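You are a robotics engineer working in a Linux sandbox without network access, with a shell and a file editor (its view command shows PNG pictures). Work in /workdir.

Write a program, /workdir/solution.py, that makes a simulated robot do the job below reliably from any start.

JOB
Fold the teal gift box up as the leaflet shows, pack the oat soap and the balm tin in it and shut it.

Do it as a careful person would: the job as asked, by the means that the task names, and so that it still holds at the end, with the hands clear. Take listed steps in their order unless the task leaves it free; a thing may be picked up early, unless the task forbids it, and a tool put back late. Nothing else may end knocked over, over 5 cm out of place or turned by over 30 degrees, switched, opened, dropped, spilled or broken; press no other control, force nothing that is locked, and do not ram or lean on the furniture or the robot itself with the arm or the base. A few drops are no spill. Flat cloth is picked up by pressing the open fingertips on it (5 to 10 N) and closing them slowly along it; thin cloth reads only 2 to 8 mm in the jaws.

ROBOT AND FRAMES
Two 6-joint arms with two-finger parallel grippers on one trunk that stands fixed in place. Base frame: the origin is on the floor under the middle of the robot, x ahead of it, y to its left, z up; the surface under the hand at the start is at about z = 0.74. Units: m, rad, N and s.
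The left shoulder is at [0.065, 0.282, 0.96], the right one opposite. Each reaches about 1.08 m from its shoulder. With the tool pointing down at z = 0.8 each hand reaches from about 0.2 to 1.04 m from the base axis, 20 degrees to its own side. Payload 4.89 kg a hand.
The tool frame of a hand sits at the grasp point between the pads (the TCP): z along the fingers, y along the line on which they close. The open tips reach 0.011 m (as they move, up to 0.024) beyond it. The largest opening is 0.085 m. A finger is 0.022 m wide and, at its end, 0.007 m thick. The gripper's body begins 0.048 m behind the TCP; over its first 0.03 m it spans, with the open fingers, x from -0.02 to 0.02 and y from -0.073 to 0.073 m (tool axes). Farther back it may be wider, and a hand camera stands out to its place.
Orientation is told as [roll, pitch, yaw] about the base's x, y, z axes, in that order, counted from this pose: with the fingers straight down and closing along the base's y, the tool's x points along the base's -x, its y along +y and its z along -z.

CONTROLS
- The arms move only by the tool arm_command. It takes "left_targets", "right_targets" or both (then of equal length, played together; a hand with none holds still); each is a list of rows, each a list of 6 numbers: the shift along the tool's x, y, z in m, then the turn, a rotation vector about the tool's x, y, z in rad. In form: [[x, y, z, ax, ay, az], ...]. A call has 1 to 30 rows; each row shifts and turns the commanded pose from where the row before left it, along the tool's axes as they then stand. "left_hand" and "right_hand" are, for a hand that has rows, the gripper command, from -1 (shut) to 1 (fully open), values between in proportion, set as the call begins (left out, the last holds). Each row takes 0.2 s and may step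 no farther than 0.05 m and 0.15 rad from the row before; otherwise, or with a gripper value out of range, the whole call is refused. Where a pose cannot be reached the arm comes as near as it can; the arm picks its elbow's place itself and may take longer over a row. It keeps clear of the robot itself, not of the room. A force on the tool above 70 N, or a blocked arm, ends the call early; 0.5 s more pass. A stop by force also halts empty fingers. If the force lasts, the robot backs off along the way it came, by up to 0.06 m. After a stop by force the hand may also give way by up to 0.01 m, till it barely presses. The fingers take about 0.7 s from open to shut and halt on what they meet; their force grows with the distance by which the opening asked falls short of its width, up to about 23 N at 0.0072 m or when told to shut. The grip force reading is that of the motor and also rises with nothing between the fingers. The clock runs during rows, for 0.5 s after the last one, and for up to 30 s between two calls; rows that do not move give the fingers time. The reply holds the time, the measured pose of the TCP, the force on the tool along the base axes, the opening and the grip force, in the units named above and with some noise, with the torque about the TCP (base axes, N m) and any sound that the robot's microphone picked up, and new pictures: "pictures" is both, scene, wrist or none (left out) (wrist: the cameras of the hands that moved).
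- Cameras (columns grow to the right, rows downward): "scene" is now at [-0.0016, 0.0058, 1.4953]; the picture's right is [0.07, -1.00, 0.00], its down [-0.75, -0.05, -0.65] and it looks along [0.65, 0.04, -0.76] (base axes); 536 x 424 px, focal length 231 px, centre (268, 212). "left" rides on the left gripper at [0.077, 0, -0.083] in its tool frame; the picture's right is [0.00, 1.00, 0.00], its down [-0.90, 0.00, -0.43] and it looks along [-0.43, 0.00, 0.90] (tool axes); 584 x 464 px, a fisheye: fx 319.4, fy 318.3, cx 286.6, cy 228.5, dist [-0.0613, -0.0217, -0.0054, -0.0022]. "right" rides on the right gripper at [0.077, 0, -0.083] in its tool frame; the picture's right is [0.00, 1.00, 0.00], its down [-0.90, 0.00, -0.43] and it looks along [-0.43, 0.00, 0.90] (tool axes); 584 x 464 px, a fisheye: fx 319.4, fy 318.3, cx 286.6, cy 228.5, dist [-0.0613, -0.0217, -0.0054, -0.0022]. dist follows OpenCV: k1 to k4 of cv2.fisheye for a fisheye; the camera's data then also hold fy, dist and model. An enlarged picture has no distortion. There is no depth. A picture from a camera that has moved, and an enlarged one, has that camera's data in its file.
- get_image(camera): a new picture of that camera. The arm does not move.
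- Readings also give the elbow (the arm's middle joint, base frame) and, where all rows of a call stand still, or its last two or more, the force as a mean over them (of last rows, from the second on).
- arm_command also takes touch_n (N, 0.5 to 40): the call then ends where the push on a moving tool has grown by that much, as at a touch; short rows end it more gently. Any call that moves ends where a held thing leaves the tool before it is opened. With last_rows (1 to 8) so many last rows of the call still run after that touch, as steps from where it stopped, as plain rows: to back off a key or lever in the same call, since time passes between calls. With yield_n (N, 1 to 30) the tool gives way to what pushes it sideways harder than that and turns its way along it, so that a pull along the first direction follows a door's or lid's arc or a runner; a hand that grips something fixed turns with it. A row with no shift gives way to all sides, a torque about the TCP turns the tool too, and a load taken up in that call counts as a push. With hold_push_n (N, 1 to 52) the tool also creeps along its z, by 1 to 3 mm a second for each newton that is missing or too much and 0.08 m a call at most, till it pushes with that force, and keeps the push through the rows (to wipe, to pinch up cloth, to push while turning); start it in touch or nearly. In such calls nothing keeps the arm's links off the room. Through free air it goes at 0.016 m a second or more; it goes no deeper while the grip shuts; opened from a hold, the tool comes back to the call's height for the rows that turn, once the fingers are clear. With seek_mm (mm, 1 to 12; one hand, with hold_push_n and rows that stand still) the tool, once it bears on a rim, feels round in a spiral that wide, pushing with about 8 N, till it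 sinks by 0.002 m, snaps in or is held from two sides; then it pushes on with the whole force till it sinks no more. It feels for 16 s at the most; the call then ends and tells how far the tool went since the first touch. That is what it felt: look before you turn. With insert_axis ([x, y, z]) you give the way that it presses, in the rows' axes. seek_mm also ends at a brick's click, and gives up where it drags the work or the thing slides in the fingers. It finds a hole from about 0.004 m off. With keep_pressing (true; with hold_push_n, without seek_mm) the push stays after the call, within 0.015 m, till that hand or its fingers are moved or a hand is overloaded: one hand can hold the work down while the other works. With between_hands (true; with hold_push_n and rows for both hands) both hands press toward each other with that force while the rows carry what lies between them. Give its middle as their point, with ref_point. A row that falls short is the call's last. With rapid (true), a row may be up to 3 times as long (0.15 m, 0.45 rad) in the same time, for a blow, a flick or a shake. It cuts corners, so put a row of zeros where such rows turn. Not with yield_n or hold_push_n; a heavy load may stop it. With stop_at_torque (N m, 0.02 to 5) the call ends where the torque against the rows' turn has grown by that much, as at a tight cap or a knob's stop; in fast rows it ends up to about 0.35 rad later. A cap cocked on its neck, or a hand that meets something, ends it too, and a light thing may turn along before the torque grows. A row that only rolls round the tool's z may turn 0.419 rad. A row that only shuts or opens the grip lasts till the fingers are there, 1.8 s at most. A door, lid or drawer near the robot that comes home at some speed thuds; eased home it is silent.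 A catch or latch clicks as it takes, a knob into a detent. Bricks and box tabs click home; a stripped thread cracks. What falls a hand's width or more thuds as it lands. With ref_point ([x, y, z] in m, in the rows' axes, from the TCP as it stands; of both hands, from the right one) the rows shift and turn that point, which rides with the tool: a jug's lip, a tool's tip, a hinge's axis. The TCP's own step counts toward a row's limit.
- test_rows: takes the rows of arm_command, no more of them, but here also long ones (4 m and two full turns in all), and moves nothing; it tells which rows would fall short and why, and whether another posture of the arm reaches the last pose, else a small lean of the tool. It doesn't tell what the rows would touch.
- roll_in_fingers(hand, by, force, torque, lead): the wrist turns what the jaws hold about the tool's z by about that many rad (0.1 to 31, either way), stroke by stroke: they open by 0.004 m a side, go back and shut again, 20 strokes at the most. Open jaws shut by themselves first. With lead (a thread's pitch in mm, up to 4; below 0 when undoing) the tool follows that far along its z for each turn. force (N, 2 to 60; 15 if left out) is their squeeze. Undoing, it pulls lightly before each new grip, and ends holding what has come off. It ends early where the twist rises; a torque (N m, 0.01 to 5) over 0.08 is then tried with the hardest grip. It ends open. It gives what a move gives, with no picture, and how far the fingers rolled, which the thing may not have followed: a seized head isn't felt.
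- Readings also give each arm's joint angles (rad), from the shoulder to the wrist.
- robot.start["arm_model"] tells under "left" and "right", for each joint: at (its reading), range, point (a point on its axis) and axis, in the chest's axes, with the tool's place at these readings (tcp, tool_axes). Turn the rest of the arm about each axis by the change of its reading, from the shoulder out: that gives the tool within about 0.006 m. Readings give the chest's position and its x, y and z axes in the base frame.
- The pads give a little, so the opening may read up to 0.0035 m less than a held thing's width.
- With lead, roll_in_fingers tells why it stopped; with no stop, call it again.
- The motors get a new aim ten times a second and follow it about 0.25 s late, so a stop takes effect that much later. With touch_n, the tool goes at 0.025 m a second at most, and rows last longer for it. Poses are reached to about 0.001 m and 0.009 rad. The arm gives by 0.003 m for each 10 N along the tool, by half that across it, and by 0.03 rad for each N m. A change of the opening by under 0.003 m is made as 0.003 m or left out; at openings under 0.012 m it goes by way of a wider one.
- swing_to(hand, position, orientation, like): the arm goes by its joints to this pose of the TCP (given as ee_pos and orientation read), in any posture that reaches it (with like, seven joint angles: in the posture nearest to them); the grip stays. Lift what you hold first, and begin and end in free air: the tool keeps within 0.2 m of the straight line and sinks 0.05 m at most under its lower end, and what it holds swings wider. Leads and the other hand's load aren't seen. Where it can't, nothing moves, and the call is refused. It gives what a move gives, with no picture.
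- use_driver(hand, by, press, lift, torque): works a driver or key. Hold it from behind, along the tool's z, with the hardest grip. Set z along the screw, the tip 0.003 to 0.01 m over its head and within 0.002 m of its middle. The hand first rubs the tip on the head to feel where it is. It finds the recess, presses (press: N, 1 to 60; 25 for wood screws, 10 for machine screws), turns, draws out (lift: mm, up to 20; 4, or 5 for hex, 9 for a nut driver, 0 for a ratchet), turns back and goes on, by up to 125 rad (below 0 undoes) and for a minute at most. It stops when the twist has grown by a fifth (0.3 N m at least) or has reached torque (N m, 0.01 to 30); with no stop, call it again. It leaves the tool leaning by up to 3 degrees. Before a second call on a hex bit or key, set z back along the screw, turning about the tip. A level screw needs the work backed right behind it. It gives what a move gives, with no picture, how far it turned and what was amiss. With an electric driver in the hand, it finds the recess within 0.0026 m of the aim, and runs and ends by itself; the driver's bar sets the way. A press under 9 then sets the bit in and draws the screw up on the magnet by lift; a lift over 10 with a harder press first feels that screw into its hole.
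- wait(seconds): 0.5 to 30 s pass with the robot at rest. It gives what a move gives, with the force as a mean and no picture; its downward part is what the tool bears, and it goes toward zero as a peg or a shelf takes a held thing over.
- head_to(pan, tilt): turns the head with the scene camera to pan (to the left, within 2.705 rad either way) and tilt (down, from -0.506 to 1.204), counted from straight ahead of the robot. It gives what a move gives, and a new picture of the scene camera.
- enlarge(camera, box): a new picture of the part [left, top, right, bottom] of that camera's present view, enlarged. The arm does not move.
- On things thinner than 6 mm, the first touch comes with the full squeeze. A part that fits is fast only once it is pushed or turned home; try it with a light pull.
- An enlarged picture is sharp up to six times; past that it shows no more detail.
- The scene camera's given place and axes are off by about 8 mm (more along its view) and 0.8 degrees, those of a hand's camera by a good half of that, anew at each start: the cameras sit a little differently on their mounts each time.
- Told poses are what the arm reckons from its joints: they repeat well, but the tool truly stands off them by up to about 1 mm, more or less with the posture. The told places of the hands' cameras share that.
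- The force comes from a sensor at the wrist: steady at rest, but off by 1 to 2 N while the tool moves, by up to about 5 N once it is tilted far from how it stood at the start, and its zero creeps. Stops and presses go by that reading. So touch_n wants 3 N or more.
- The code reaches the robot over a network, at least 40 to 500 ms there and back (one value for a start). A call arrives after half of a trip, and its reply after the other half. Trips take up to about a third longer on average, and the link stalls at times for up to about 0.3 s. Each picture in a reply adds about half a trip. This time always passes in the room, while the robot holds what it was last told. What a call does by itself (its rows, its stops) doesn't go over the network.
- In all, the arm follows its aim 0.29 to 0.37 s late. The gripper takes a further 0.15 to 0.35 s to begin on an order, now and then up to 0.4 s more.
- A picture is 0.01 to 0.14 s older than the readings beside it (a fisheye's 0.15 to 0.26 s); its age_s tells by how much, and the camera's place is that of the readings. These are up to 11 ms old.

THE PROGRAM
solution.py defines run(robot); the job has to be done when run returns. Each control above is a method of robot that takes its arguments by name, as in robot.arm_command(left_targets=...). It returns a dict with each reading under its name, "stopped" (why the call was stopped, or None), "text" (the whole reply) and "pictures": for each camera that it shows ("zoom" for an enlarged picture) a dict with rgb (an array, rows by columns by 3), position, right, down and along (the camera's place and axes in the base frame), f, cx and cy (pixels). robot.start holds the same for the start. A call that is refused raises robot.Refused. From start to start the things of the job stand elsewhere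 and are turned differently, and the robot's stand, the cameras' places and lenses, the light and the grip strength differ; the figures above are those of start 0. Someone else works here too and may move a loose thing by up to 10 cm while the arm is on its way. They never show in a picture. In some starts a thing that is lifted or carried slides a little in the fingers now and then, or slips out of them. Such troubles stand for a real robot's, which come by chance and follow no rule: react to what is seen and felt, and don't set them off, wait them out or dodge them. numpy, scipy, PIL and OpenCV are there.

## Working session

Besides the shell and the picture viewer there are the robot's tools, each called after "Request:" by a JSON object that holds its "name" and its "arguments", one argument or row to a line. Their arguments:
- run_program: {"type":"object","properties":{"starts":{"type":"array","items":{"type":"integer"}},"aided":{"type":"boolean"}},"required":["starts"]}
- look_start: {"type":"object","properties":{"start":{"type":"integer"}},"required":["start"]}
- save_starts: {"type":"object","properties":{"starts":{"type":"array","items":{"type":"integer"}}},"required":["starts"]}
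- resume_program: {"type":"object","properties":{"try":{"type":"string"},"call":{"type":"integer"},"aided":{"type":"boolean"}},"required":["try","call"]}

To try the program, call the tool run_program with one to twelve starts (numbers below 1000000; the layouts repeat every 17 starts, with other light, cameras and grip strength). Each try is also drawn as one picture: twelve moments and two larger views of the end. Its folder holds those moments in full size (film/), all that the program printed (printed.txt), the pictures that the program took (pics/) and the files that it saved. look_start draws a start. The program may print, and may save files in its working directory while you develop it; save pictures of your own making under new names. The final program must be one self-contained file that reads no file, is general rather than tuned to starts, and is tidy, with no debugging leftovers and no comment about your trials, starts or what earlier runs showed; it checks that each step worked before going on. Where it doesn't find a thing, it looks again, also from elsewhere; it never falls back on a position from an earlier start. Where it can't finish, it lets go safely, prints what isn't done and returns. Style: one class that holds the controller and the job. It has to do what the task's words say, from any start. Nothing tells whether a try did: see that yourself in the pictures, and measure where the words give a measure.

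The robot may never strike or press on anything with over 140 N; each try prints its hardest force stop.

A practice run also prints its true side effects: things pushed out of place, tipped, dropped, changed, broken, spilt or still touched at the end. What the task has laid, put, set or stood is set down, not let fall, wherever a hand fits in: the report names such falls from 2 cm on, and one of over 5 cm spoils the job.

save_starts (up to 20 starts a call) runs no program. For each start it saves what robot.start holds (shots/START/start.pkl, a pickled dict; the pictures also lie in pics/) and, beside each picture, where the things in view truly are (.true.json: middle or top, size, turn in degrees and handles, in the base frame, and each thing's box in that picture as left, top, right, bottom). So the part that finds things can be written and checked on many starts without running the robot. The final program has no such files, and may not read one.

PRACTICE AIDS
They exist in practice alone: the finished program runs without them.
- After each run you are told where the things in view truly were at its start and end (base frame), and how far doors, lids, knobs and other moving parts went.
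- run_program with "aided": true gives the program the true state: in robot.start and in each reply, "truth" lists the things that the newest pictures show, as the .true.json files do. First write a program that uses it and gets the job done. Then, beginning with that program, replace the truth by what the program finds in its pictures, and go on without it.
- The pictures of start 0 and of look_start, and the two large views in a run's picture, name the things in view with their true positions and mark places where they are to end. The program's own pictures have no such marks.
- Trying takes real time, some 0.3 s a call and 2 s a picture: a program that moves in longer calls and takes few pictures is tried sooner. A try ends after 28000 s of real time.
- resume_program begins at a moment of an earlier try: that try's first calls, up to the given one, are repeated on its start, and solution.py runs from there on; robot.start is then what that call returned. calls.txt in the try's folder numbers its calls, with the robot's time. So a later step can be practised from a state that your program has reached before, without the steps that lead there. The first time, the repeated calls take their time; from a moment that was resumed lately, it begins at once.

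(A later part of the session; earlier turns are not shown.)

View /workdir/pics/g.png

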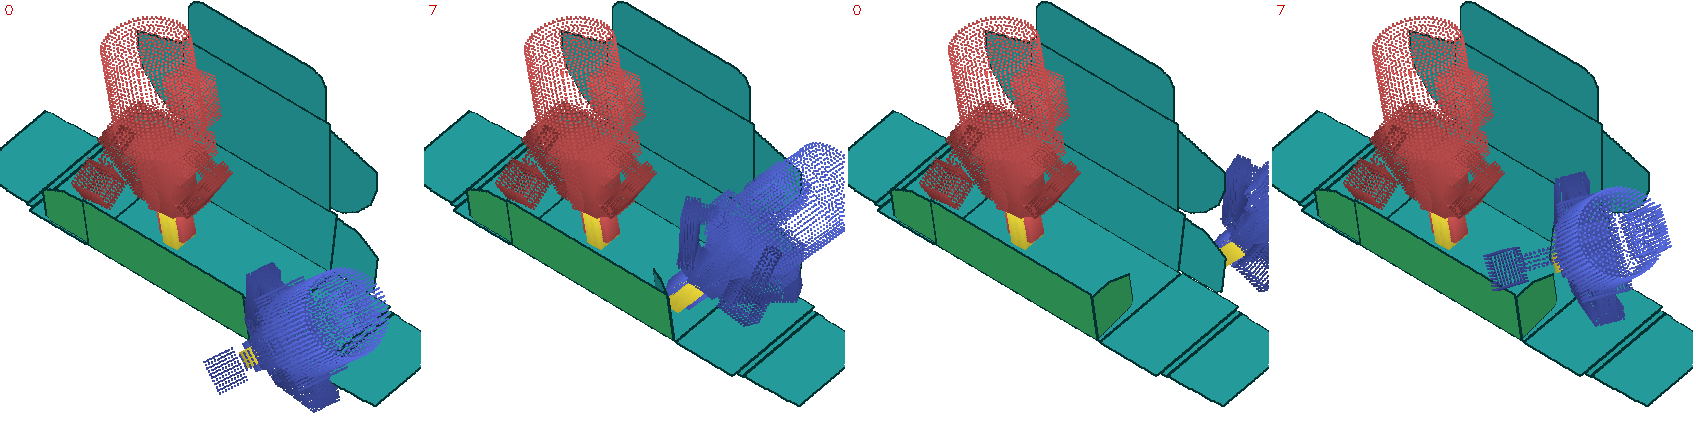

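```bash
cd /workdir; ls; ls dev runs; cat dev/lib.py
```

```text
dev
pics
runs
shots
solution.py
start0
dev:
e1.py
e2.py
e3.py
e4.py
e5.py
e6.py
geo.py
lib.py
mk.sh
o2.py
opt.py
sh.py
vis.py

runs:
002_start0
003_start13
004_start13
005_start13
006_start13
007_start13
008_start13
009_start13
010_start13
011_start13
012_start13
013_start13
import numpy as np, cv2
from scipy.spatial.transform import Rotation as Rot
np.set_printoptions(precision=1, suppress=True, linewidth=200)
DOWN = np.diag([-1.0, 1.0, -1.0])
def rz(d): return Rot.from_euler('z', d, degrees=True).as_matrix()
def ry(d): return Rot.from_euler('y', d, degrees=True).as_matrix()
def rx(d): return Rot.from_euler('x', d, degrees=True).as_matrix()
def V(*a): return np.array(a, float)

def f(v,n=1): return '('+','.join(f'{x:.{n}f}' for x in v)+')'
class Dev:
    """positions in mm; box frame: X right, Y toward lid, Z up from the table"""
    def __init__(s, robot):
        s.robot = robot; s.r = robot.start; s.n = 0; s.truth = {}
        s.note(robot.start)
        s.cmd = {h: s.meas(h) for h in ('left', 'right')}
        s.O = V(0, 0, 740); s.B = np.eye(3); s.zero = {'left': 0, 'right': 0}
    def note(s, r):
        if 'left_ee_pos' in r: s.r = r
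        if 'scene' in (r.get('pictures') or {}): s.scene = r['pictures']['scene']
        if r.get('truth'):
            s.seen = [t['name'] for t in r['truth']]
            for t in r['truth']: s.truth[t['name']] = t
        return r
    def call(s, name, **k):
        s.n += 1
        return s.note(getattr(s.robot, name)(**k))
    def meas(s, h):
        return np.array(s.r[h + '_ee_pos']) * 1000, Rot.from_euler('xyz', s.r[h + '_orientation']).as_matrix() @ DOWN
    def force(s, h): return s.B.T @ (np.array(s.r.get(h + '_mean force', s.r[h + '_contact_force'])) - s.zero[h])
    def tare(s):
        s.call('wait', seconds=0.6)
        s.zero = {h: np.array(s.r.get(h + '_mean force', s.r[h + '_contact_force'])) for h in s.cmd}
    def frame_truth(s):
        b = s.truth['teal gift box']
        s.O = V(b['centre'][0] * 1000, b['centre'][1] * 1000, 740); s.B = rz(b['yaw'])
        l, r = (s.truth.get(f'teal gift box {k} inner wall') for k in ('left', 'right'))
        if l and r and abs(l['now']) + abs(r['now']) < 2:
            v = np.array(r['pivot']) - l['pivot']; s.B = rz(np.degrees(np.arctan2(v[1], v[0])))
    def W(s, p, R): return s.O + s.B @ np.array(p, float), s.B @ R
    def loc(s, h):
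        p, R = s.meas(h); return s.B.T @ (p - s.O)
    def angles(s):
        ab = lambda n: ''.join(w[0] for w in n[14:].split()).upper() if len(n[14:].split()) > 1 else n[14:]
        b = s.truth['teal gift box']
        return ' '.join(f"{ab(n)}={s.truth[n]['now']:.0f}" for n in sorted(s.seen) if 'now' in s.truth[n] and abs(s.truth[n]['now'])>0.6) + f" |{f(s.B.T @ (np.array(b['centre'])*1000 - s.O),0)} y{b['yaw']:.0f} t{b['tilt']}"
    def log(s, tag, ang=False):
        print(f"[{s.n}] {tag}: L{f(s.loc('left'),0)} F{f(s.force('left'))} w{s.r['left_grip_width']*1000:.0f} R{f(s.loc('right'),0)} F{f(s.force('right'))} w{s.r['right_grip_width']*1000:.0f}", (s.r.get('stopped') or '')[:46], [l for l in s.r['text'].split('\n') if 'sound' in l or 'hear' in l or 'micro' in l] or '', s.angles() if ang else '')
    def go(s, left=None, right=None, step=40, turn=0.13, grip={}, **k):
        """left/right: lists of world poses (p, R)"""
        paths = {h: p for h, p in (('left', left), ('right', right)) if p is not None}
        paths = {h: ([p] if isinstance(p, tuple) else list(p)) for h, p in paths.items()}
        n = max(len(p) for p in paths.values())
        for p in paths.values(): p += [p[-1]] * (n - len(p))
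        cur = dict(s.cmd); seq = {h: [] for h in paths}
        for i in range(n):
            m = 1
            for h in paths:
                p, R = paths[h][i]
                m = max(m, int(np.ceil(np.linalg.norm(p - cur[h][0]) / step - 1e-6)), int(np.ceil(Rot.from_matrix(cur[h][1].T @ R).magnitude() / turn - 1e-6)))
            for h in paths:
                p, R = paths[h][i]; p0, R0 = cur[h]; w = Rot.from_matrix(R0.T @ R).as_rotvec()
                seq[h] += [(p0 + (p - p0) * j / m, R0 @ Rot.from_rotvec(w * j / m).as_matrix()) for j in range(1, m + 1)]
                cur[h] = (p, R)
        N = len(next(iter(seq.values())))
        pics = k.pop('pictures', None)
        for a in range(0, N, 30):
            args = dict(k)
            for h in paths:
                rows = []; p0, R0 = s.cmd[h]
                for p, R in seq[h][a:a + 30]:
                    rows.append([*(R0.T @ (p - p0) / 1000).tolist(), *Rot.from_matrix(R0.T @ R).as_rotvec().tolist()]); p0, R0 = p, R
                args[h + '_targets'] = rows; s.cmd[h] = (p0, R0)
                if h in grip: args[h + '_hand'] = float(np.clip(grip[h] / 42.5 - 1, -1, 1))
            if pics and a + 30 >= N: args['pictures'] = pics
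            r = s.call('arm_command', **args)
            if r['stopped']:
                for h in paths: s.cmd[h] = s.meas(h)
                break
        return r
    def zoom(s, p=(0, 30, 40), half=50):
        c = s.scene
        d = (s.O + s.B @ np.array(p, float)) / 1000 - c['position']
        u = c['cx'] + c['f'] * d @ c['right'] / (d @ c['along']); v = c['cy'] + c['f'] * d @ c['down'] / (d @ c['along'])
        return s.call('enlarge', camera='scene', box=[int(u - half), int(v - half * .79), int(u + half), int(v + half * .79)])
    def tip(s, p, R, ext=24):
        return s.W(np.array(p, float) - R[:, 2] * ext, R)
    def see(s, tag='', **k):
        s.call('get_image', camera='scene'); s.log(tag, True)
T0 = rz(90) @ DOWN
def pad(p, R, side, w=85):
    """TCP position that puts the inner tip edge of the finger on tool side (+1/-1 along y) at p"""
    return np.array(p, float) - R @ V(0, side * w / 2, ext(w))
def ext(w):
    return -32.7 + np.sqrt(57 ** 2 - (w / 2 - 5.5) ** 2)
def cs(a): return np.cos(np.radians(a)), np.sin(np.radians(a))
import sys
class Tee:
    def __init__(s): s.f = open('log.txt', 'w')
    def write(s, t): s.f.write(t); s.f.flush()
    def flush(s): pass
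def quiet(): sys.stdout = Tee()
def tool(cam, lean=0, toward=0):
    c, s = cs(toward)
    return Rot.from_rotvec(V(-s, c, 0) * np.radians(lean)).as_matrix() @ rz(cam - 180) @ DOWN
def mirror_pose(pose):
    p, R = pose; return p * V(-1, 1, 1), np.diag([-1., 1, 1]) @ R @ np.diag([1., -1, 1])
def at_tip(p, R, w=0): return np.array(p, float) - R[:, 2] * ext(w), R
def at_pad(p, R, w, out, depth=0):
    """pad face of the finger lying toward `out`, `depth` behind its tip, at p"""
    side = np.sign(R[:, 1] @ out)
    return np.array(p, float) - R @ V(0, side * w / 2, ext(w) - depth), R
def swing(hinge, out, r, a, lift=0):
    c, s = cs(a); return np.array(hinge, float) + out * (r * c + lift * s) + V(0, 0, r * s - lift * c)
```

```bash
cd /workdir/dev; cat geo.py; cat opt.py; cat o2.py; cat vis.py; cat sh.py; cat mk.sh; cat e6.py
```

```text
"""offline geometry: gripper, arm, box panels, renderer"""
import numpy as np, cv2, pickle
from scipy.spatial import cKDTree
from PIL import Image
from lib import *
def boxpts(lo,hi,res=2.5):
    ax=[np.linspace(a,b,max(2,int(np.ceil((b-a)/res))+1)) for a,b in zip(lo,hi)]
    G=np.stack(np.meshgrid(*ax,indexing='ij'),-1); m=np.ones(G.shape[:3],bool); m[1:-1,1:-1,1:-1]=False
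    return G[m]
def link(a,b,r,hx):
    a,b=np.array(a,float),np.array(b,float); L=np.linalg.norm(b-a); u=(b-a)/L; n=V(-u[1],u[0])
    P=boxpts((-hx,-r,-r*.7),(hx,r,L+r*.7))
    return np.c_[P[:,0],a+P[:,1:2]*n+P[:,2:3]*u]
def cyl(a,b,r,res=4):
    a,b=np.array(a,float),np.array(b,float); L=np.linalg.norm(b-a); u=(b-a)/L
    n=np.cross(u,V(.3,.5,.81)); n/=np.linalg.norm(n); m=np.cross(u,n); out=[]
    for t,rr in [(t,r) for t in np.arange(0,L+res,res)]+[(t,q) for t in (0,L) for q in np.arange(res,r,res)]:
        an=np.arange(0,2*np.pi,res/rr); out.append(a+u*min(t,L)+rr*(np.outer(np.cos(an),n)+np.outer(np.sin(an),m)))
    return np.vstack(out)
_gc={}
def gripper(w):
    w=round(w)
    if w in _gc: return _gc[w]
    e=-32.7+np.sqrt(57**2-(w/2-5.5)**2); h=w/2; G={}
    dj=(np.interp(w,[0,40,85],[58,64,62]),np.interp(w,[0,40,85],[-68,-78,-86]))
    for s,n in ((1,'+'),(-1,'-')):
        M=V(1,s,1)
        G['pad'+n]=boxpts((-11,h,e-38),(11,h+7,e),1.5)*M
        G['back'+n]=boxpts((-7.5,h+7,e-44),(7.5,h+13,e-7),2)*M
        G['knuck'+n]=np.vstack([link((h+7.5,e-45),(h+26,e-51),6,13),link((h+7.5,e-45),(13,-78),6.5,16)])*M
        G['coup'+n]=np.vstack([link((h+26,e-51),dj,6,13),link(dj,(35,-85),6,6)])*M
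    G['body']=np.vstack([boxpts((-19,-19,-62),(19,19,-48),3),boxpts((-19,-32,-75),(19,32,-62),3),boxpts((-20,-43,-97),(20,43,-75),3),cyl((0,0,-96),(0,0,-190),39)])
    G['cam']=np.vstack([boxpts((-13,-15,-26),(13,15,0),3)@ry(-25.5).T+V(77,0,-83),cyl((70,0,-108),(38,0,-122),7)])
    G['block']=boxpts((-56,-18,-124),(-30,18,-80),3)
    _gc[w]=G; return G
# ---- arms
AM=pickle.load(open('/workdir/shots/16/start.pkl','rb'))['arm_model']
def fk(h,q,pts=False):
    m=AM[h]; R=np.eye(3); t=V(0,0,960); P=[]
    for i in range(7):
        p=np.array(m['point'][i])*1000; P.append((R@p+t,R@np.array(m['axis'][i])))
        if i==2: continue
        a=np.array(m['axis'][i]); Q=Rot.from_rotvec(a/np.linalg.norm(a)*(q[i]-m['at'][i])).as_matrix()
        t=t+R@(p-Q@p); R=R@Q
    p=R@(np.array(m['tcp'])*1000)+t; T=R@np.array(m['tool_axes']).T
    return (p,T,P) if pts else (p,T)
def ik(h,p,R,q0=None):
    q=np.array(AM[h]['at'] if q0 is None else q0,float); lo,hi=np.array(AM[h]['range']).T
    for it in range(60):
        pp,T,P=fk(h,q,True); e=np.r_[p-pp,200*Rot.from_matrix(R@T.T).as_rotvec()]
        if np.linalg.norm(e)<.3: break
        J=np.array([np.r_[np.cross(a,pp-c),200*a] for c,a in P]).T
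        dq=J.T@np.linalg.solve(J@J.T+np.eye(6)*30,e); q=np.clip(q+dq/max(1,np.abs(dq).max()/.3),lo,hi)
    return q,np.linalg.norm(e)
def armpts(h,q):
    p,T,P=fk(h,q,True); w2,a5=P[5]; w1,a4=P[4]; el=P[3][0]; z=T[:,2]; c=p-z*242
    u=(c-w2)/np.linalg.norm(c-w2); v=(w2-w1)/np.linalg.norm(w2-w1)
    return {'w3':cyl(p-z*190,c-z*58,40,6),'w2':cyl(w2-u*58,c,40,6),'w1':cyl(w1-v*55,w2,40,6),'fore':cyl(el,w1,42,8)}
# ---- box
def mirror(poly): return [(-x,y) for x,y in poly]
PAN={'base':(None,None,None,[(-93,-54),(93,-54),(93,54),(-93,54)]),
 'FW':('base',(0,-54),(-1,0),[(-90,-54),(90,-54),(90,-116),(-90,-116)]),
 'BW':('base',(0,54),(1,0),[(-90,54),(90,54),(90,117),(-90,117)]),
 'lid':('BW',(0,117),(1,0),[(-82,117),(82,117),(82,221.5),(-82,221.5)]),
 'TF':('lid',(0,221.5),(1,0),[(-77,221.5),(77,221.5),(77,263),(72,272),(63,277),(-63,277),(-72,272),(-77,263)])}
for n,s in (('R',1),('L',-1)):
    m=(lambda p:p) if s>0 else mirror
    PAN[n+'FE']=('FW',(s*90,0),(0,-s),m([(90,-57),(133,-57),(137.5,-61),(137.5,-97),(113,-112),(90,-114)]))
    PAN[n+'BE']=('BW',(s*90,0),(0,-s),m([(90,57),(133,57),(137.5,61),(137.5,97),(113,112),(90,114)]))
    PAN[n+'OW']=('base',(s*93.3,0),(0,-s),m([(93.3,-55),(156.3,-55),(156.3,55),(93.3,55)]))
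    PAN[n+'WT']=(n+'OW',(s*156.3,0),(0,-s),m([(156.3,-50),(163,-50),(163,50),(156.3,50)]))
    PAN[n+'IW']=(n+'WT',(s*163,0),(0,-s),m([(163,-50),(223.5,-47),(223.5,47),(163,50)]))
    PAN[n+'LW']=('lid',(s*82,0),(0,-s),m([(82,121),(95,123),(112,135),(126,152),(134,175),(134,197),(82,215)]))
def panel_T(ang):
    T={}
    for n,(par,piv,ax,poly) in PAN.items():
        if par is None: T[n]=(np.eye(3),V(0,0,1.5)); continue
        R,t=T[par]; Q=Rot.from_rotvec(V(*ax,0)*np.radians(ang.get(n,0))).as_matrix(); p=V(*piv,0)
        T[n]=(R@Q,t+R@(p-Q@p))
    return T
def polydist(poly,P):
    A=np.array(poly,float); B=np.roll(A,-1,0); E=B-A
    D=P[:,None,:2]-A; t=np.clip((D*E).sum(-1)/(E*E).sum(-1),0,1)
    d=np.linalg.norm(D-t[...,None]*E,axis=-1).min(1); cr=E[:,0]*D[...,1]-E[:,1]*D[...,0]
    d=np.where((cr>=0).all(1)|(cr<=0).all(1),-d,d); z=np.abs(P[:,2])-1.5
    return np.where((d<0)&(z<0),np.maximum(d,z),np.hypot(np.maximum(d,0),np.maximum(z,0)))
_pp={}
def panel_pts(n,res=1.2):
    if n not in _pp:
        A=np.array(PAN[n][3]); G=np.stack(np.meshgrid(np.arange(A[:,0].min(),A[:,0].max()+res,res),np.arange(A[:,1].min(),A[:,1].max()+res,res),[0]),-1).reshape(-1,3)
        d=polydist(PAN[n][3],G); G=G[d<=0]; _pp[n]=(G,d[d<=0]>-1.2)
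    return _pp[n]
def hand_parts(pose,w): return {k:P@pose[1].T+pose[0] for k,P in gripper(w).items()}
def near(hands,ang,lim=4):
    """hands: {name:(pose in box frame,w)} -> list of close pairs"""
    T=panel_T(ang); out=[]; H={h:hand_parts(*v) for h,v in hands.items()}
    for h,parts in H.items():
        for k,P in parts.items():
            if P[:,2].min()<lim: out.append((f'{h[0]}.{k}','table',P[:,2].min()))
            for n,(R,t) in T.items():
                Q=(P-t)@R; Q=Q[np.abs(Q[:,2])<lim+1.5]
                if len(Q):
                    d=polydist(PAN[n][3],Q).min()
                    if d<lim: out.append((f'{h[0]}.{k}',n,d))
    if len(H)==2:
        a,b=H.values(); tr=cKDTree(np.vstack(list(b.values())))
        d,k=min((tr.query(P)[0].min(),k) for k,P in a.items())
        if d<25: out.append((k,'otherhand',d))
    return ' '.join(f'{a}:{b}={d:.0f}' for a,b,d in out)
def render(hands,ang,az=-60,el=30,c=(0,0,60),span=360,size=420,extra=[],label=''):
    T=panel_T(ang); Ps=[];Cs=[]
    v=V(cs(el)[0]*cs(az)[0],cs(el)[0]*cs(az)[1],cs(el)[1]); r=V(-cs(az)[1],cs(az)[0],0); u=np.cross(v,r)
    for n,(R,t) in T.items():
        G,e=panel_pts(n); sh=.55+.45*abs(R[:,2]@V(.3,-.5,.8)); col=np.tile((V(40,170,170) if R[:,2]@v>0 else V(60,190,110))*sh,(len(G),1)); col[e]=(0,50,50)
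        Ps.append(G@R.T+t); Cs.append(col)
    for h,val in hands.items():
        for k,P in hand_parts(*val).items():
            b=V(220,90,90) if h[0]=='l' else V(90,110,230); b=V(240,220,60) if k[:3]=='pad' else b*{'c':.7,'b':1,'k':.85}[k[0]]
            Ps.append(P); dd=P@v; Cs.append(np.outer(.6+.4*(dd-dd.min())/(np.ptp(dd)+1e-9),b))
    for P in extra: Ps.append(P); dd=P@v; Cs.append(np.outer(.5+.5*(dd-dd.min())/(np.ptp(dd)+1e-9),V(180,180,180)))
    P=np.vstack(Ps)-c; C=np.vstack(Cs); o=np.argsort(P@v); P,C=P[o],C[o]; k=size/span
    x=(P@r*k+size/2).astype(int); y=(size/2-P@u*k).astype(int); im=np.full((size+4,size+4,3),255,'u1'); m=(x>=0)&(x<size)&(y>=0)&(y<size); x,y,C=x[m],y[m],C[m]
    n=max(2,min(4,int(2.2*k))); dx,dy=[a.ravel() for a in np.meshgrid(range(n),range(n))]
    im[(y[:,None]+dy).ravel(),(x[:,None]+dx).ravel()]=np.repeat(C,n*n,0)
    cv2.putText(im,label,(4,14),0,.45,(200,0,0)); return im
def grid(ims,cols,out='/workdir/pics/g.png'):
    ims=ims+[np.full_like(ims[0],255)]*(-len(ims)%cols)
    Image.fromarray(np.vstack([np.hstack(ims[i:i+cols]) for i in range(0,len(ims),cols)])).save(out)
def kids(n): return [n]+[k for c,v in PAN.items() if v[0]==n for k in kids(c)]
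def push(pose,w,ang,joint,amax=178):
    P=np.vstack([v for k,v in hand_parts(pose,w).items() if k not in('cam','block')]); P=P[((P-pose[0])@pose[1][:,2])>-100]
    while ang.get(joint,0)<amax:
        T=panel_T(ang); d=1
        for n in kids(joint):
            Q=(P-T[n][1])@T[n][0]; Q=Q[np.abs(Q[:,2])<1.5]
            if len(Q): d=min(d,polydist(PAN[n][3],Q).min())
        if d>-0.3: break
        ang[joint]=ang.get(joint,0)+1
    return ang
def interp(a,b,t): return a[0]+(b[0]-a[0])*t, a[1]@Rot.from_rotvec(Rot.from_matrix(a[1].T@b[1]).as_rotvec()*t).as_matrix()
def world(pose,x,y=0): return V(x,y,740)+rz(-90)@pose[0], rz(-90)@pose[1]
def trace(path,w,ang,joint,other=None,h='right',lim=8,show=None,xs=(520,700),**view):
    ang=dict(ang); ims=[]; q={}
    for i,pose in enumerate(path):
        wi=w[i] if isinstance(w,list) else w
        if joint:
            n=1 if i==0 else int(np.linalg.norm(pose[0]-path[i-1][0])/1.5)+2
            for t in np.arange(1,n+1)/n: push(interp(path[max(i-1,0)],pose,t),wi,ang,joint)
        H={h[0]:(pose,wi)}
        if other: H['l' if h=='right' else 'r']=other
        bad=''
        for x in xs:
            if x not in q:
                for s in (0,-2,2):
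                    q0=np.array(AM[h]['at']); q0[6]=s; q[x],e=ik(h,*world(pose,x),q0)
                    if e<1: break
            else: q[x],e=ik(h,*world(pose,x),q[x])
            if e>1: bad+=f' UNREACH{x}:{e:.0f}'
        txt=' '.join(t for t in near(H,ang,lim).split() if not(other and t.startswith(('l.pad','l.back') if h=='right' else ('r.pad','r.back')) and t.split(':')[1][:4] in('tabl','base')))
        print(i,ang.get(joint),txt,bad,f'q7={q[xs[0]][6]:.1f}')
        if show and i in show: ims.append(render(H,ang,label=str(i),**view))
    return ims
from geo import *
import itertools
def cloud(states,workers,skip=()):
    P=[]
    for A in states:
        for n,(R,t) in panel_T(A).items():
            Q=panel_pts(n)[0][::7]@R.T+t; P.append(Q[Q[:,2]>5])
    for pose,w in workers: P.append(np.vstack(list(hand_parts(pose,w).values()))[::3])
    return cKDTree(np.vstack(P))
def world(pose,x,y=0): return V(x,y,740)+rz(-90)@pose[0], rz(-90)@pose[1]
def reach(h,pose,xs=(520,700)):
    out=[]
    for x in xs:
        p,R=world(pose,x); q0=np.array(AM[h]['at']); 
        q0[6]=0
        q,e=ik(h,p,R,q0)
        if e>1:
            for s in (-2,2):
                q0[6]=s; q,e=ik(h,p,R,q0)
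                if e<1: break
        out.append((e<1,q))
    return out
def search(tree,pts,leans,towards,cams,w=0,h='left',top=8):
    G=np.vstack([v[::5] for k,v in gripper(w).items()]); res=[]
    for p,l,t,c in itertools.product(pts,leans,towards,cams):
        if l==0 and t!=towards[0]: continue
        pose=at_tip((*p,3),tool(c,l,t),w); P=G@pose[1].T+pose[0]
        d=tree.query(P,distance_upper_bound=40)[0].min()-1.5
        far=G[:,2]<-20; d=min(d,P[far,2].min()-8)
        res.append((round(min(d,40),1),p,l,t,c))
    res.sort(key=lambda r:-r[0]+r[2]*.1)
    k=0
    for r in res:
        rr=reach(h,at_tip((*r[1],3),tool(r[4],r[2],r[3]),w))
        if all(a for a,_ in rr): print(r,rr[0][1].round(1),rr[1][1].round(1)); k+=1
        if k>=top: break
if __name__=='__main__':
    print('back wall holder')
    tr=cloud([dict(BW=a,lid=5) for a in (90,105,120,136)],[])
    search(tr,[(-70,-35),(-50,-35),(-20,-35),(-75,-42)],(30,40,50,55),(-90,-110,-130,-150),range(-180,180,30))
    print('front wall holder')
    Y=V(0,-1,0)
    wk=[(at_pad(swing((55,-54,1.5),Y,r,a),tool(0,l,-90),45,Y),45) for a,r,l in ((0,62,10),(45,55,25),(90,45,30),(138,45,30))]
    tr=cloud([dict(BW=82,lid=5,FW=a) for a in (90,105,120,138)],wk)
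    search(tr,[(x,y) for x in (-60,-40) for y in (15,22,28)],(0,10,20,30),(-90,-120,-150,180),range(-180,180,30))
from geo import *
def ear_path(s):   # s=-1 front, +1 back
    out=[]
    for e in (-20,0,25,50,75,100,125,150):
        c,n=cs(e); r=32; off=np.interp(e,[0,90,150],[13,10,13])
        toward=s*np.interp(e,[0,150],[15,-30])
        out.append(at_tip((90+r*c+off*n,s*(57-r*n+off*c),20),tool(toward-90,40,toward)))
    return out
hold=(at_tip((-35,0,3),tool(-90,10,180)),0)
A=dict(FW=82,BW=82,lid=8)
ims=trace(ear_path(-1),0,A,'RFE',hold,show=[0,7],az=-50,el=45)
A['RFE']=90
ims+=trace(ear_path(1),0,A,'RBE',hold,show=[0,7],az=-50,el=45)
grid(ims,4)
import numpy as np, cv2, json
from PIL import Image
def load(path):
    c=json.load(open(path.replace('.png','.json'))); c['rgb']=np.array(Image.open(path).convert('RGB'))
    for k in ('position','right','down','along'): c[k]=np.array(c[k])
    return c
def project(c,P):
    d=np.asarray(P,float)/1000-c['position']
    x,y,z=d@c['right'],d@c['down'],d@c['along']
    if c.get('model')=='fisheye':
        r=np.hypot(x,y)+1e-12; t=np.arctan2(r,z); k=c['dist']
        td=t*(1+k[0]*t**2+k[1]*t**4+k[2]*t**6+k[3]*t**8)
        return c['cx']+c['f']*td*x/r, c['cy']+c['fy']*td*y/r
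    return c['cx']+c['f']*x/z, c['cy']+c['f']*y/z
def ortho(c,O,yaw,x0,x1,y0,y1,res,z=3):
    X,Y=np.meshgrid(np.arange(x0,x1,res),np.arange(y1,y0,-res))
    a=np.radians(yaw)
    P=np.stack([O[0]+X*np.cos(a)-Y*np.sin(a),O[1]+X*np.sin(a)+Y*np.cos(a),0*X+740+z],-1)
    u,v=project(c,P)
    return cv2.remap(c['rgb'],u.astype('f4'),v.astype('f4'),cv2.INTER_CUBIC)
def sheet(paths,out,cols=3,scale=1):
    ims=[Image.open(p).convert('RGB') for p in paths]
    ims=[i.resize((int(i.width*scale),int(i.height*scale)),Image.LANCZOS) for i in ims]
    w=max(i.width for i in ims);h=max(i.height for i in ims)
    from PIL import ImageDraw
    W=Image.new('RGB',(w*min(cols,len(ims)),h*((len(ims)+cols-1)//cols)))
    for k,im in enumerate(ims):
        ImageDraw.Draw(im).text((3,3),paths[k].split('/')[-1],fill=(255,0,0))
        W.paste(im,((k%cols)*w,(k//cols)*h))
    W.save(out)
import sys,glob
from vis import *
# usage: sh.py run cols scale patterns...
run=sorted(glob.glob('/workdir/runs/*'))[-1] if sys.argv[1]=='last' else glob.glob(f'/workdir/runs/{sys.argv[1]}*')[0]
ps=[]
for p in sys.argv[4:]: ps+=sorted(glob.glob(f'{run}/pics/{p}.png'))
sheet(ps,'/workdir/pics/s.png',int(sys.argv[2]),float(sys.argv[3]))
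print(run,len(ps))
#!/bin/bash
cat /workdir/dev/lib.py /workdir/dev/$1 > /workdir/solution.py
def run(robot):
    d = Dev(robot); d.call('get_image',camera='scene'); d.frame_truth()
    RC = rx(20)@T0
    def C(a,r=45,off=12):
        c,s=cs(a); return d.tip((60,-54-r*c-off*s,max(6,1.5+r*s-off*c)),RC)
    amax=130
    for dw in (0,10,20,30,60,120):
        d.go(right=[C(a) for a in np.linspace(45,amax,6)],step=30)
        while dw>0: d.call('wait',seconds=min(dw,30)); dw-=30
        d.zoom(); d.log(f'dwell',True)
        d.go(right=[C(a) for a in np.linspace(amax,40,4)],step=40); d.zoom(); d.log(f'rel',True)
    d.call('wait',seconds=30);d.call('wait',seconds=30);d.zoom(); d.log(f'later',True)
```

View /workdir/start0/pics/000_scene.png

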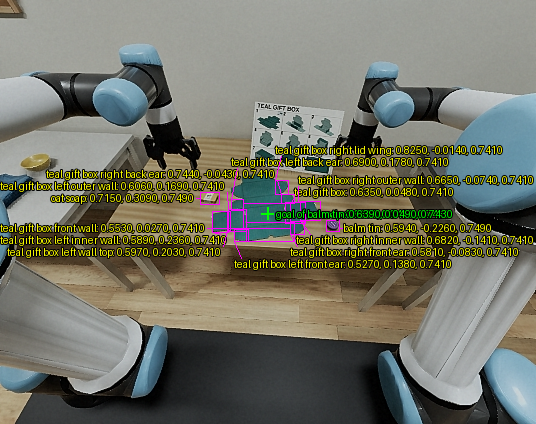

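```bash
cd /workdir; cat dev/e5.py; ls pics runs/003_start13 runs/003_start13/pics | head -70; cat shots/13/pics/000_scene.true.json | head -c 2500
```

```text
def run(robot):
    d = Dev(robot); d.frame_truth()
    RL = rx(-8) @ ry(0) @ T0
    RR = rx(10) @ rz(90) @ T0     # camera to +X, closing along Y
    side = 1 if RR[1,1] < 0 else -1
    P = lambda y,z,R=RR: d.W(pad((55,y,z),R,side),R)
    d.go(left=d.tip((-60,30,100),RL), right=P(-125,60), grip={'left':85,'right':85})
    d.go(left=d.tip((-40,28,14),RL,11), right=P(-122,12)); d.tare()
    d.go(left=d.tip((-40,28,-4),RL,11), right=P(-122,0.8), step=3); d.log('press')
    for k in range(2):
        rad=57.5
        d.go(right=[P(-118,.8),P(-54-rad,.8),P(-54-rad,.8)]+[P(-54-rad*cs(a)[0],.8+rad*cs(a)[1]) for a in range(7,43,7)]);d.zoom(); d.log(f'a40',True)
        d.go(right=[P(-122,45),P(-122,10),P(-122,.8)],step=15);d.zoom(); d.log(f'rel',True)
    RC = rx(20)@T0
    d.go(right=[P(-130,70),d.tip((60,-135,70),RC)])
    d.go(right=[d.tip((60,-135,30),RC)]*4,grip={'right':0})
    def C(a,r=45,off=12):
        c,s=cs(a); return d.tip((60,-54-r*c-off*s,max(6,1.5+r*s-off*c)),RC)
    for amax in (90,120,150,175):
        d.go(right=[d.tip((60,-135,6),RC)]*1+[C(a) for a in np.linspace(15,amax,12)],step=20); d.zoom(); d.log(f'to{amax}',True)
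        d.go(right=[C(a) for a in np.linspace(amax,30,8)]+[d.tip((60,-135,20),RC)],step=30); d.zoom(); d.log(f'rel',True)
    d.go(right=[C(a) for a in np.linspace(45,175,12)],step=20); d.call('wait',seconds=20);d.zoom(); d.log(f'dwell',True)
    d.go(right=[C(a) for a in np.linspace(amax,30,8)]+[d.tip((60,-135,20),RC)],step=30); d.zoom(); d.log(f'rel',True)
    d.call('wait',seconds=25);d.zoom(); d.log(f'later',True)
pics:
all.png
g.png
leaf.png
o.png
s.png

runs/003_start13:
calls.txt
film
film.png
pics
printed.txt
solution.py

runs/003_start13/pics:
000_left.json
000_left.png
000_right.json
000_right.png
000_scene.json
000_scene.png
003_right.json
003_right.png
006_right.json
006_right.png
009_right.json
009_right.png
011_right.json
011_right.png
014_left.json
014_left.png
014_scene.json
014_scene.png
015_zoom.json
015_zoom.png
017_zoom.json
017_zoom.png
{"time_s": 0.0, "things": [{"name": "teal gift box", "centre": [0.625, -0.059, 0.741], "size": [0.186, 0.108, 0.003], "yaw": -86.0, "tilt": 0, "foot_top_z": [0.74, 0.743], "box": [225, 256, 273, 285]}, {"name": "oat soap", "centre": [0.769, 0.23, 0.749], "size": [0.074, 0.046, 0.019], "yaw": -104.0, "tilt": 0, "foot_top_z": [0.74, 0.759], "box": [170, 248, 190, 259]}, {"name": "teal gift box inside", "top": [0.629, -0.059, 0.743], "size": [0.142, 0.081], "yaw": -86.0}, {"name": "balm tin", "centre": [0.658, -0.347, 0.749], "size": [0.048, 0.048, 0.019], "yaw": -82.0, "tilt": 0, "foot_top_z": [0.74, 0.759], "box": [305, 248, 316, 259]}, {"name": "teal gift box left inner wall", "centre": [0.61, 0.134, 0.741], "handles": [[0.608, 0.157, 0.741]], "moves": "turns", "axis": [1.0, 0.08, 0.0], "pivot": [0.612, 0.103, 0.741], "now": 0.0, "shut_open": [90.0, 0.0], "box": [193, 269, 210, 292]}, {"name": "teal gift box right inner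 wall", "centre": [0.64, -0.253, 0.741], "handles": [[0.641, -0.276, 0.741]], "moves": "turns", "axis": [-1.0, -0.08, 0.0], "pivot": [0.637, -0.222, 0.741], "now": 0.0, "shut_open": [90.0, 0.0], "box": [281, 251, 302, 271]}, {"name": "teal gift box left wall top", "centre": [0.612, 0.1, 0.741], "moves": "turns", "axis": [1.0, 0.08, 0.0], "pivot": [0.613, 0.097, 0.741], "now": 0.0, "shut_open": [90.0, 0.0], "box": [208, 268, 212, 289]}, {"name": "teal gift box right wall top", "centre": [0.637, -0.219, 0.741], "moves": "turns", "axis": [-1.0, -0.08, 0.0], "pivot": [0.637, -0.215, 0.741], "now": 0.0, "shut_open": [90.0, 0.0]}, {"name": "teal gift box left outer wall", "centre": [0.615, 0.065, 0.741], "moves": "turns", "axis": [1.0, 0.08, 0.0], "pivot": [0.618, 0.034, 0.741], "now": -0.0, "shut_open": [90.0, 0.0], "box": [210, 265, 228, 289]}, {"name": "teal gift box left back ear", "centre": [0.7, 0.061, 0.741], "handles": [[0.695, 0.078, 0.741]], "moves": "turns", "axis": [1.0, 0.08, 0.0], "pivot": [0.704, 0.037, 0.741], "now": 0.0, "shut_open": [90.0, 0.0], "box": [213, 254, 225, 266]}, {"name": "teal gift box right outer wall", "centre": [0.634, -0.184, 0.741], "moves": "turns", "axis": [-1.0, -0.08, 0.0], "pivot": [0.632, -0.152, 0.741], "now": -0.0, "shut_open": [90.0, 0.0], "box": [266, 253, 287, 275]}, {"name": "teal gift box right front ear", "centre": [0.55, -0.179, 0.741], "handles": [[0.555, -0.197, 0.741]], "moves": "turns", "axis": [-1.0, -0.08, 0.0], "pivot": [0.546, -0.156, 0.741], "now": -0.0, "shut_open": [90.0, 0.0], "box": [
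```

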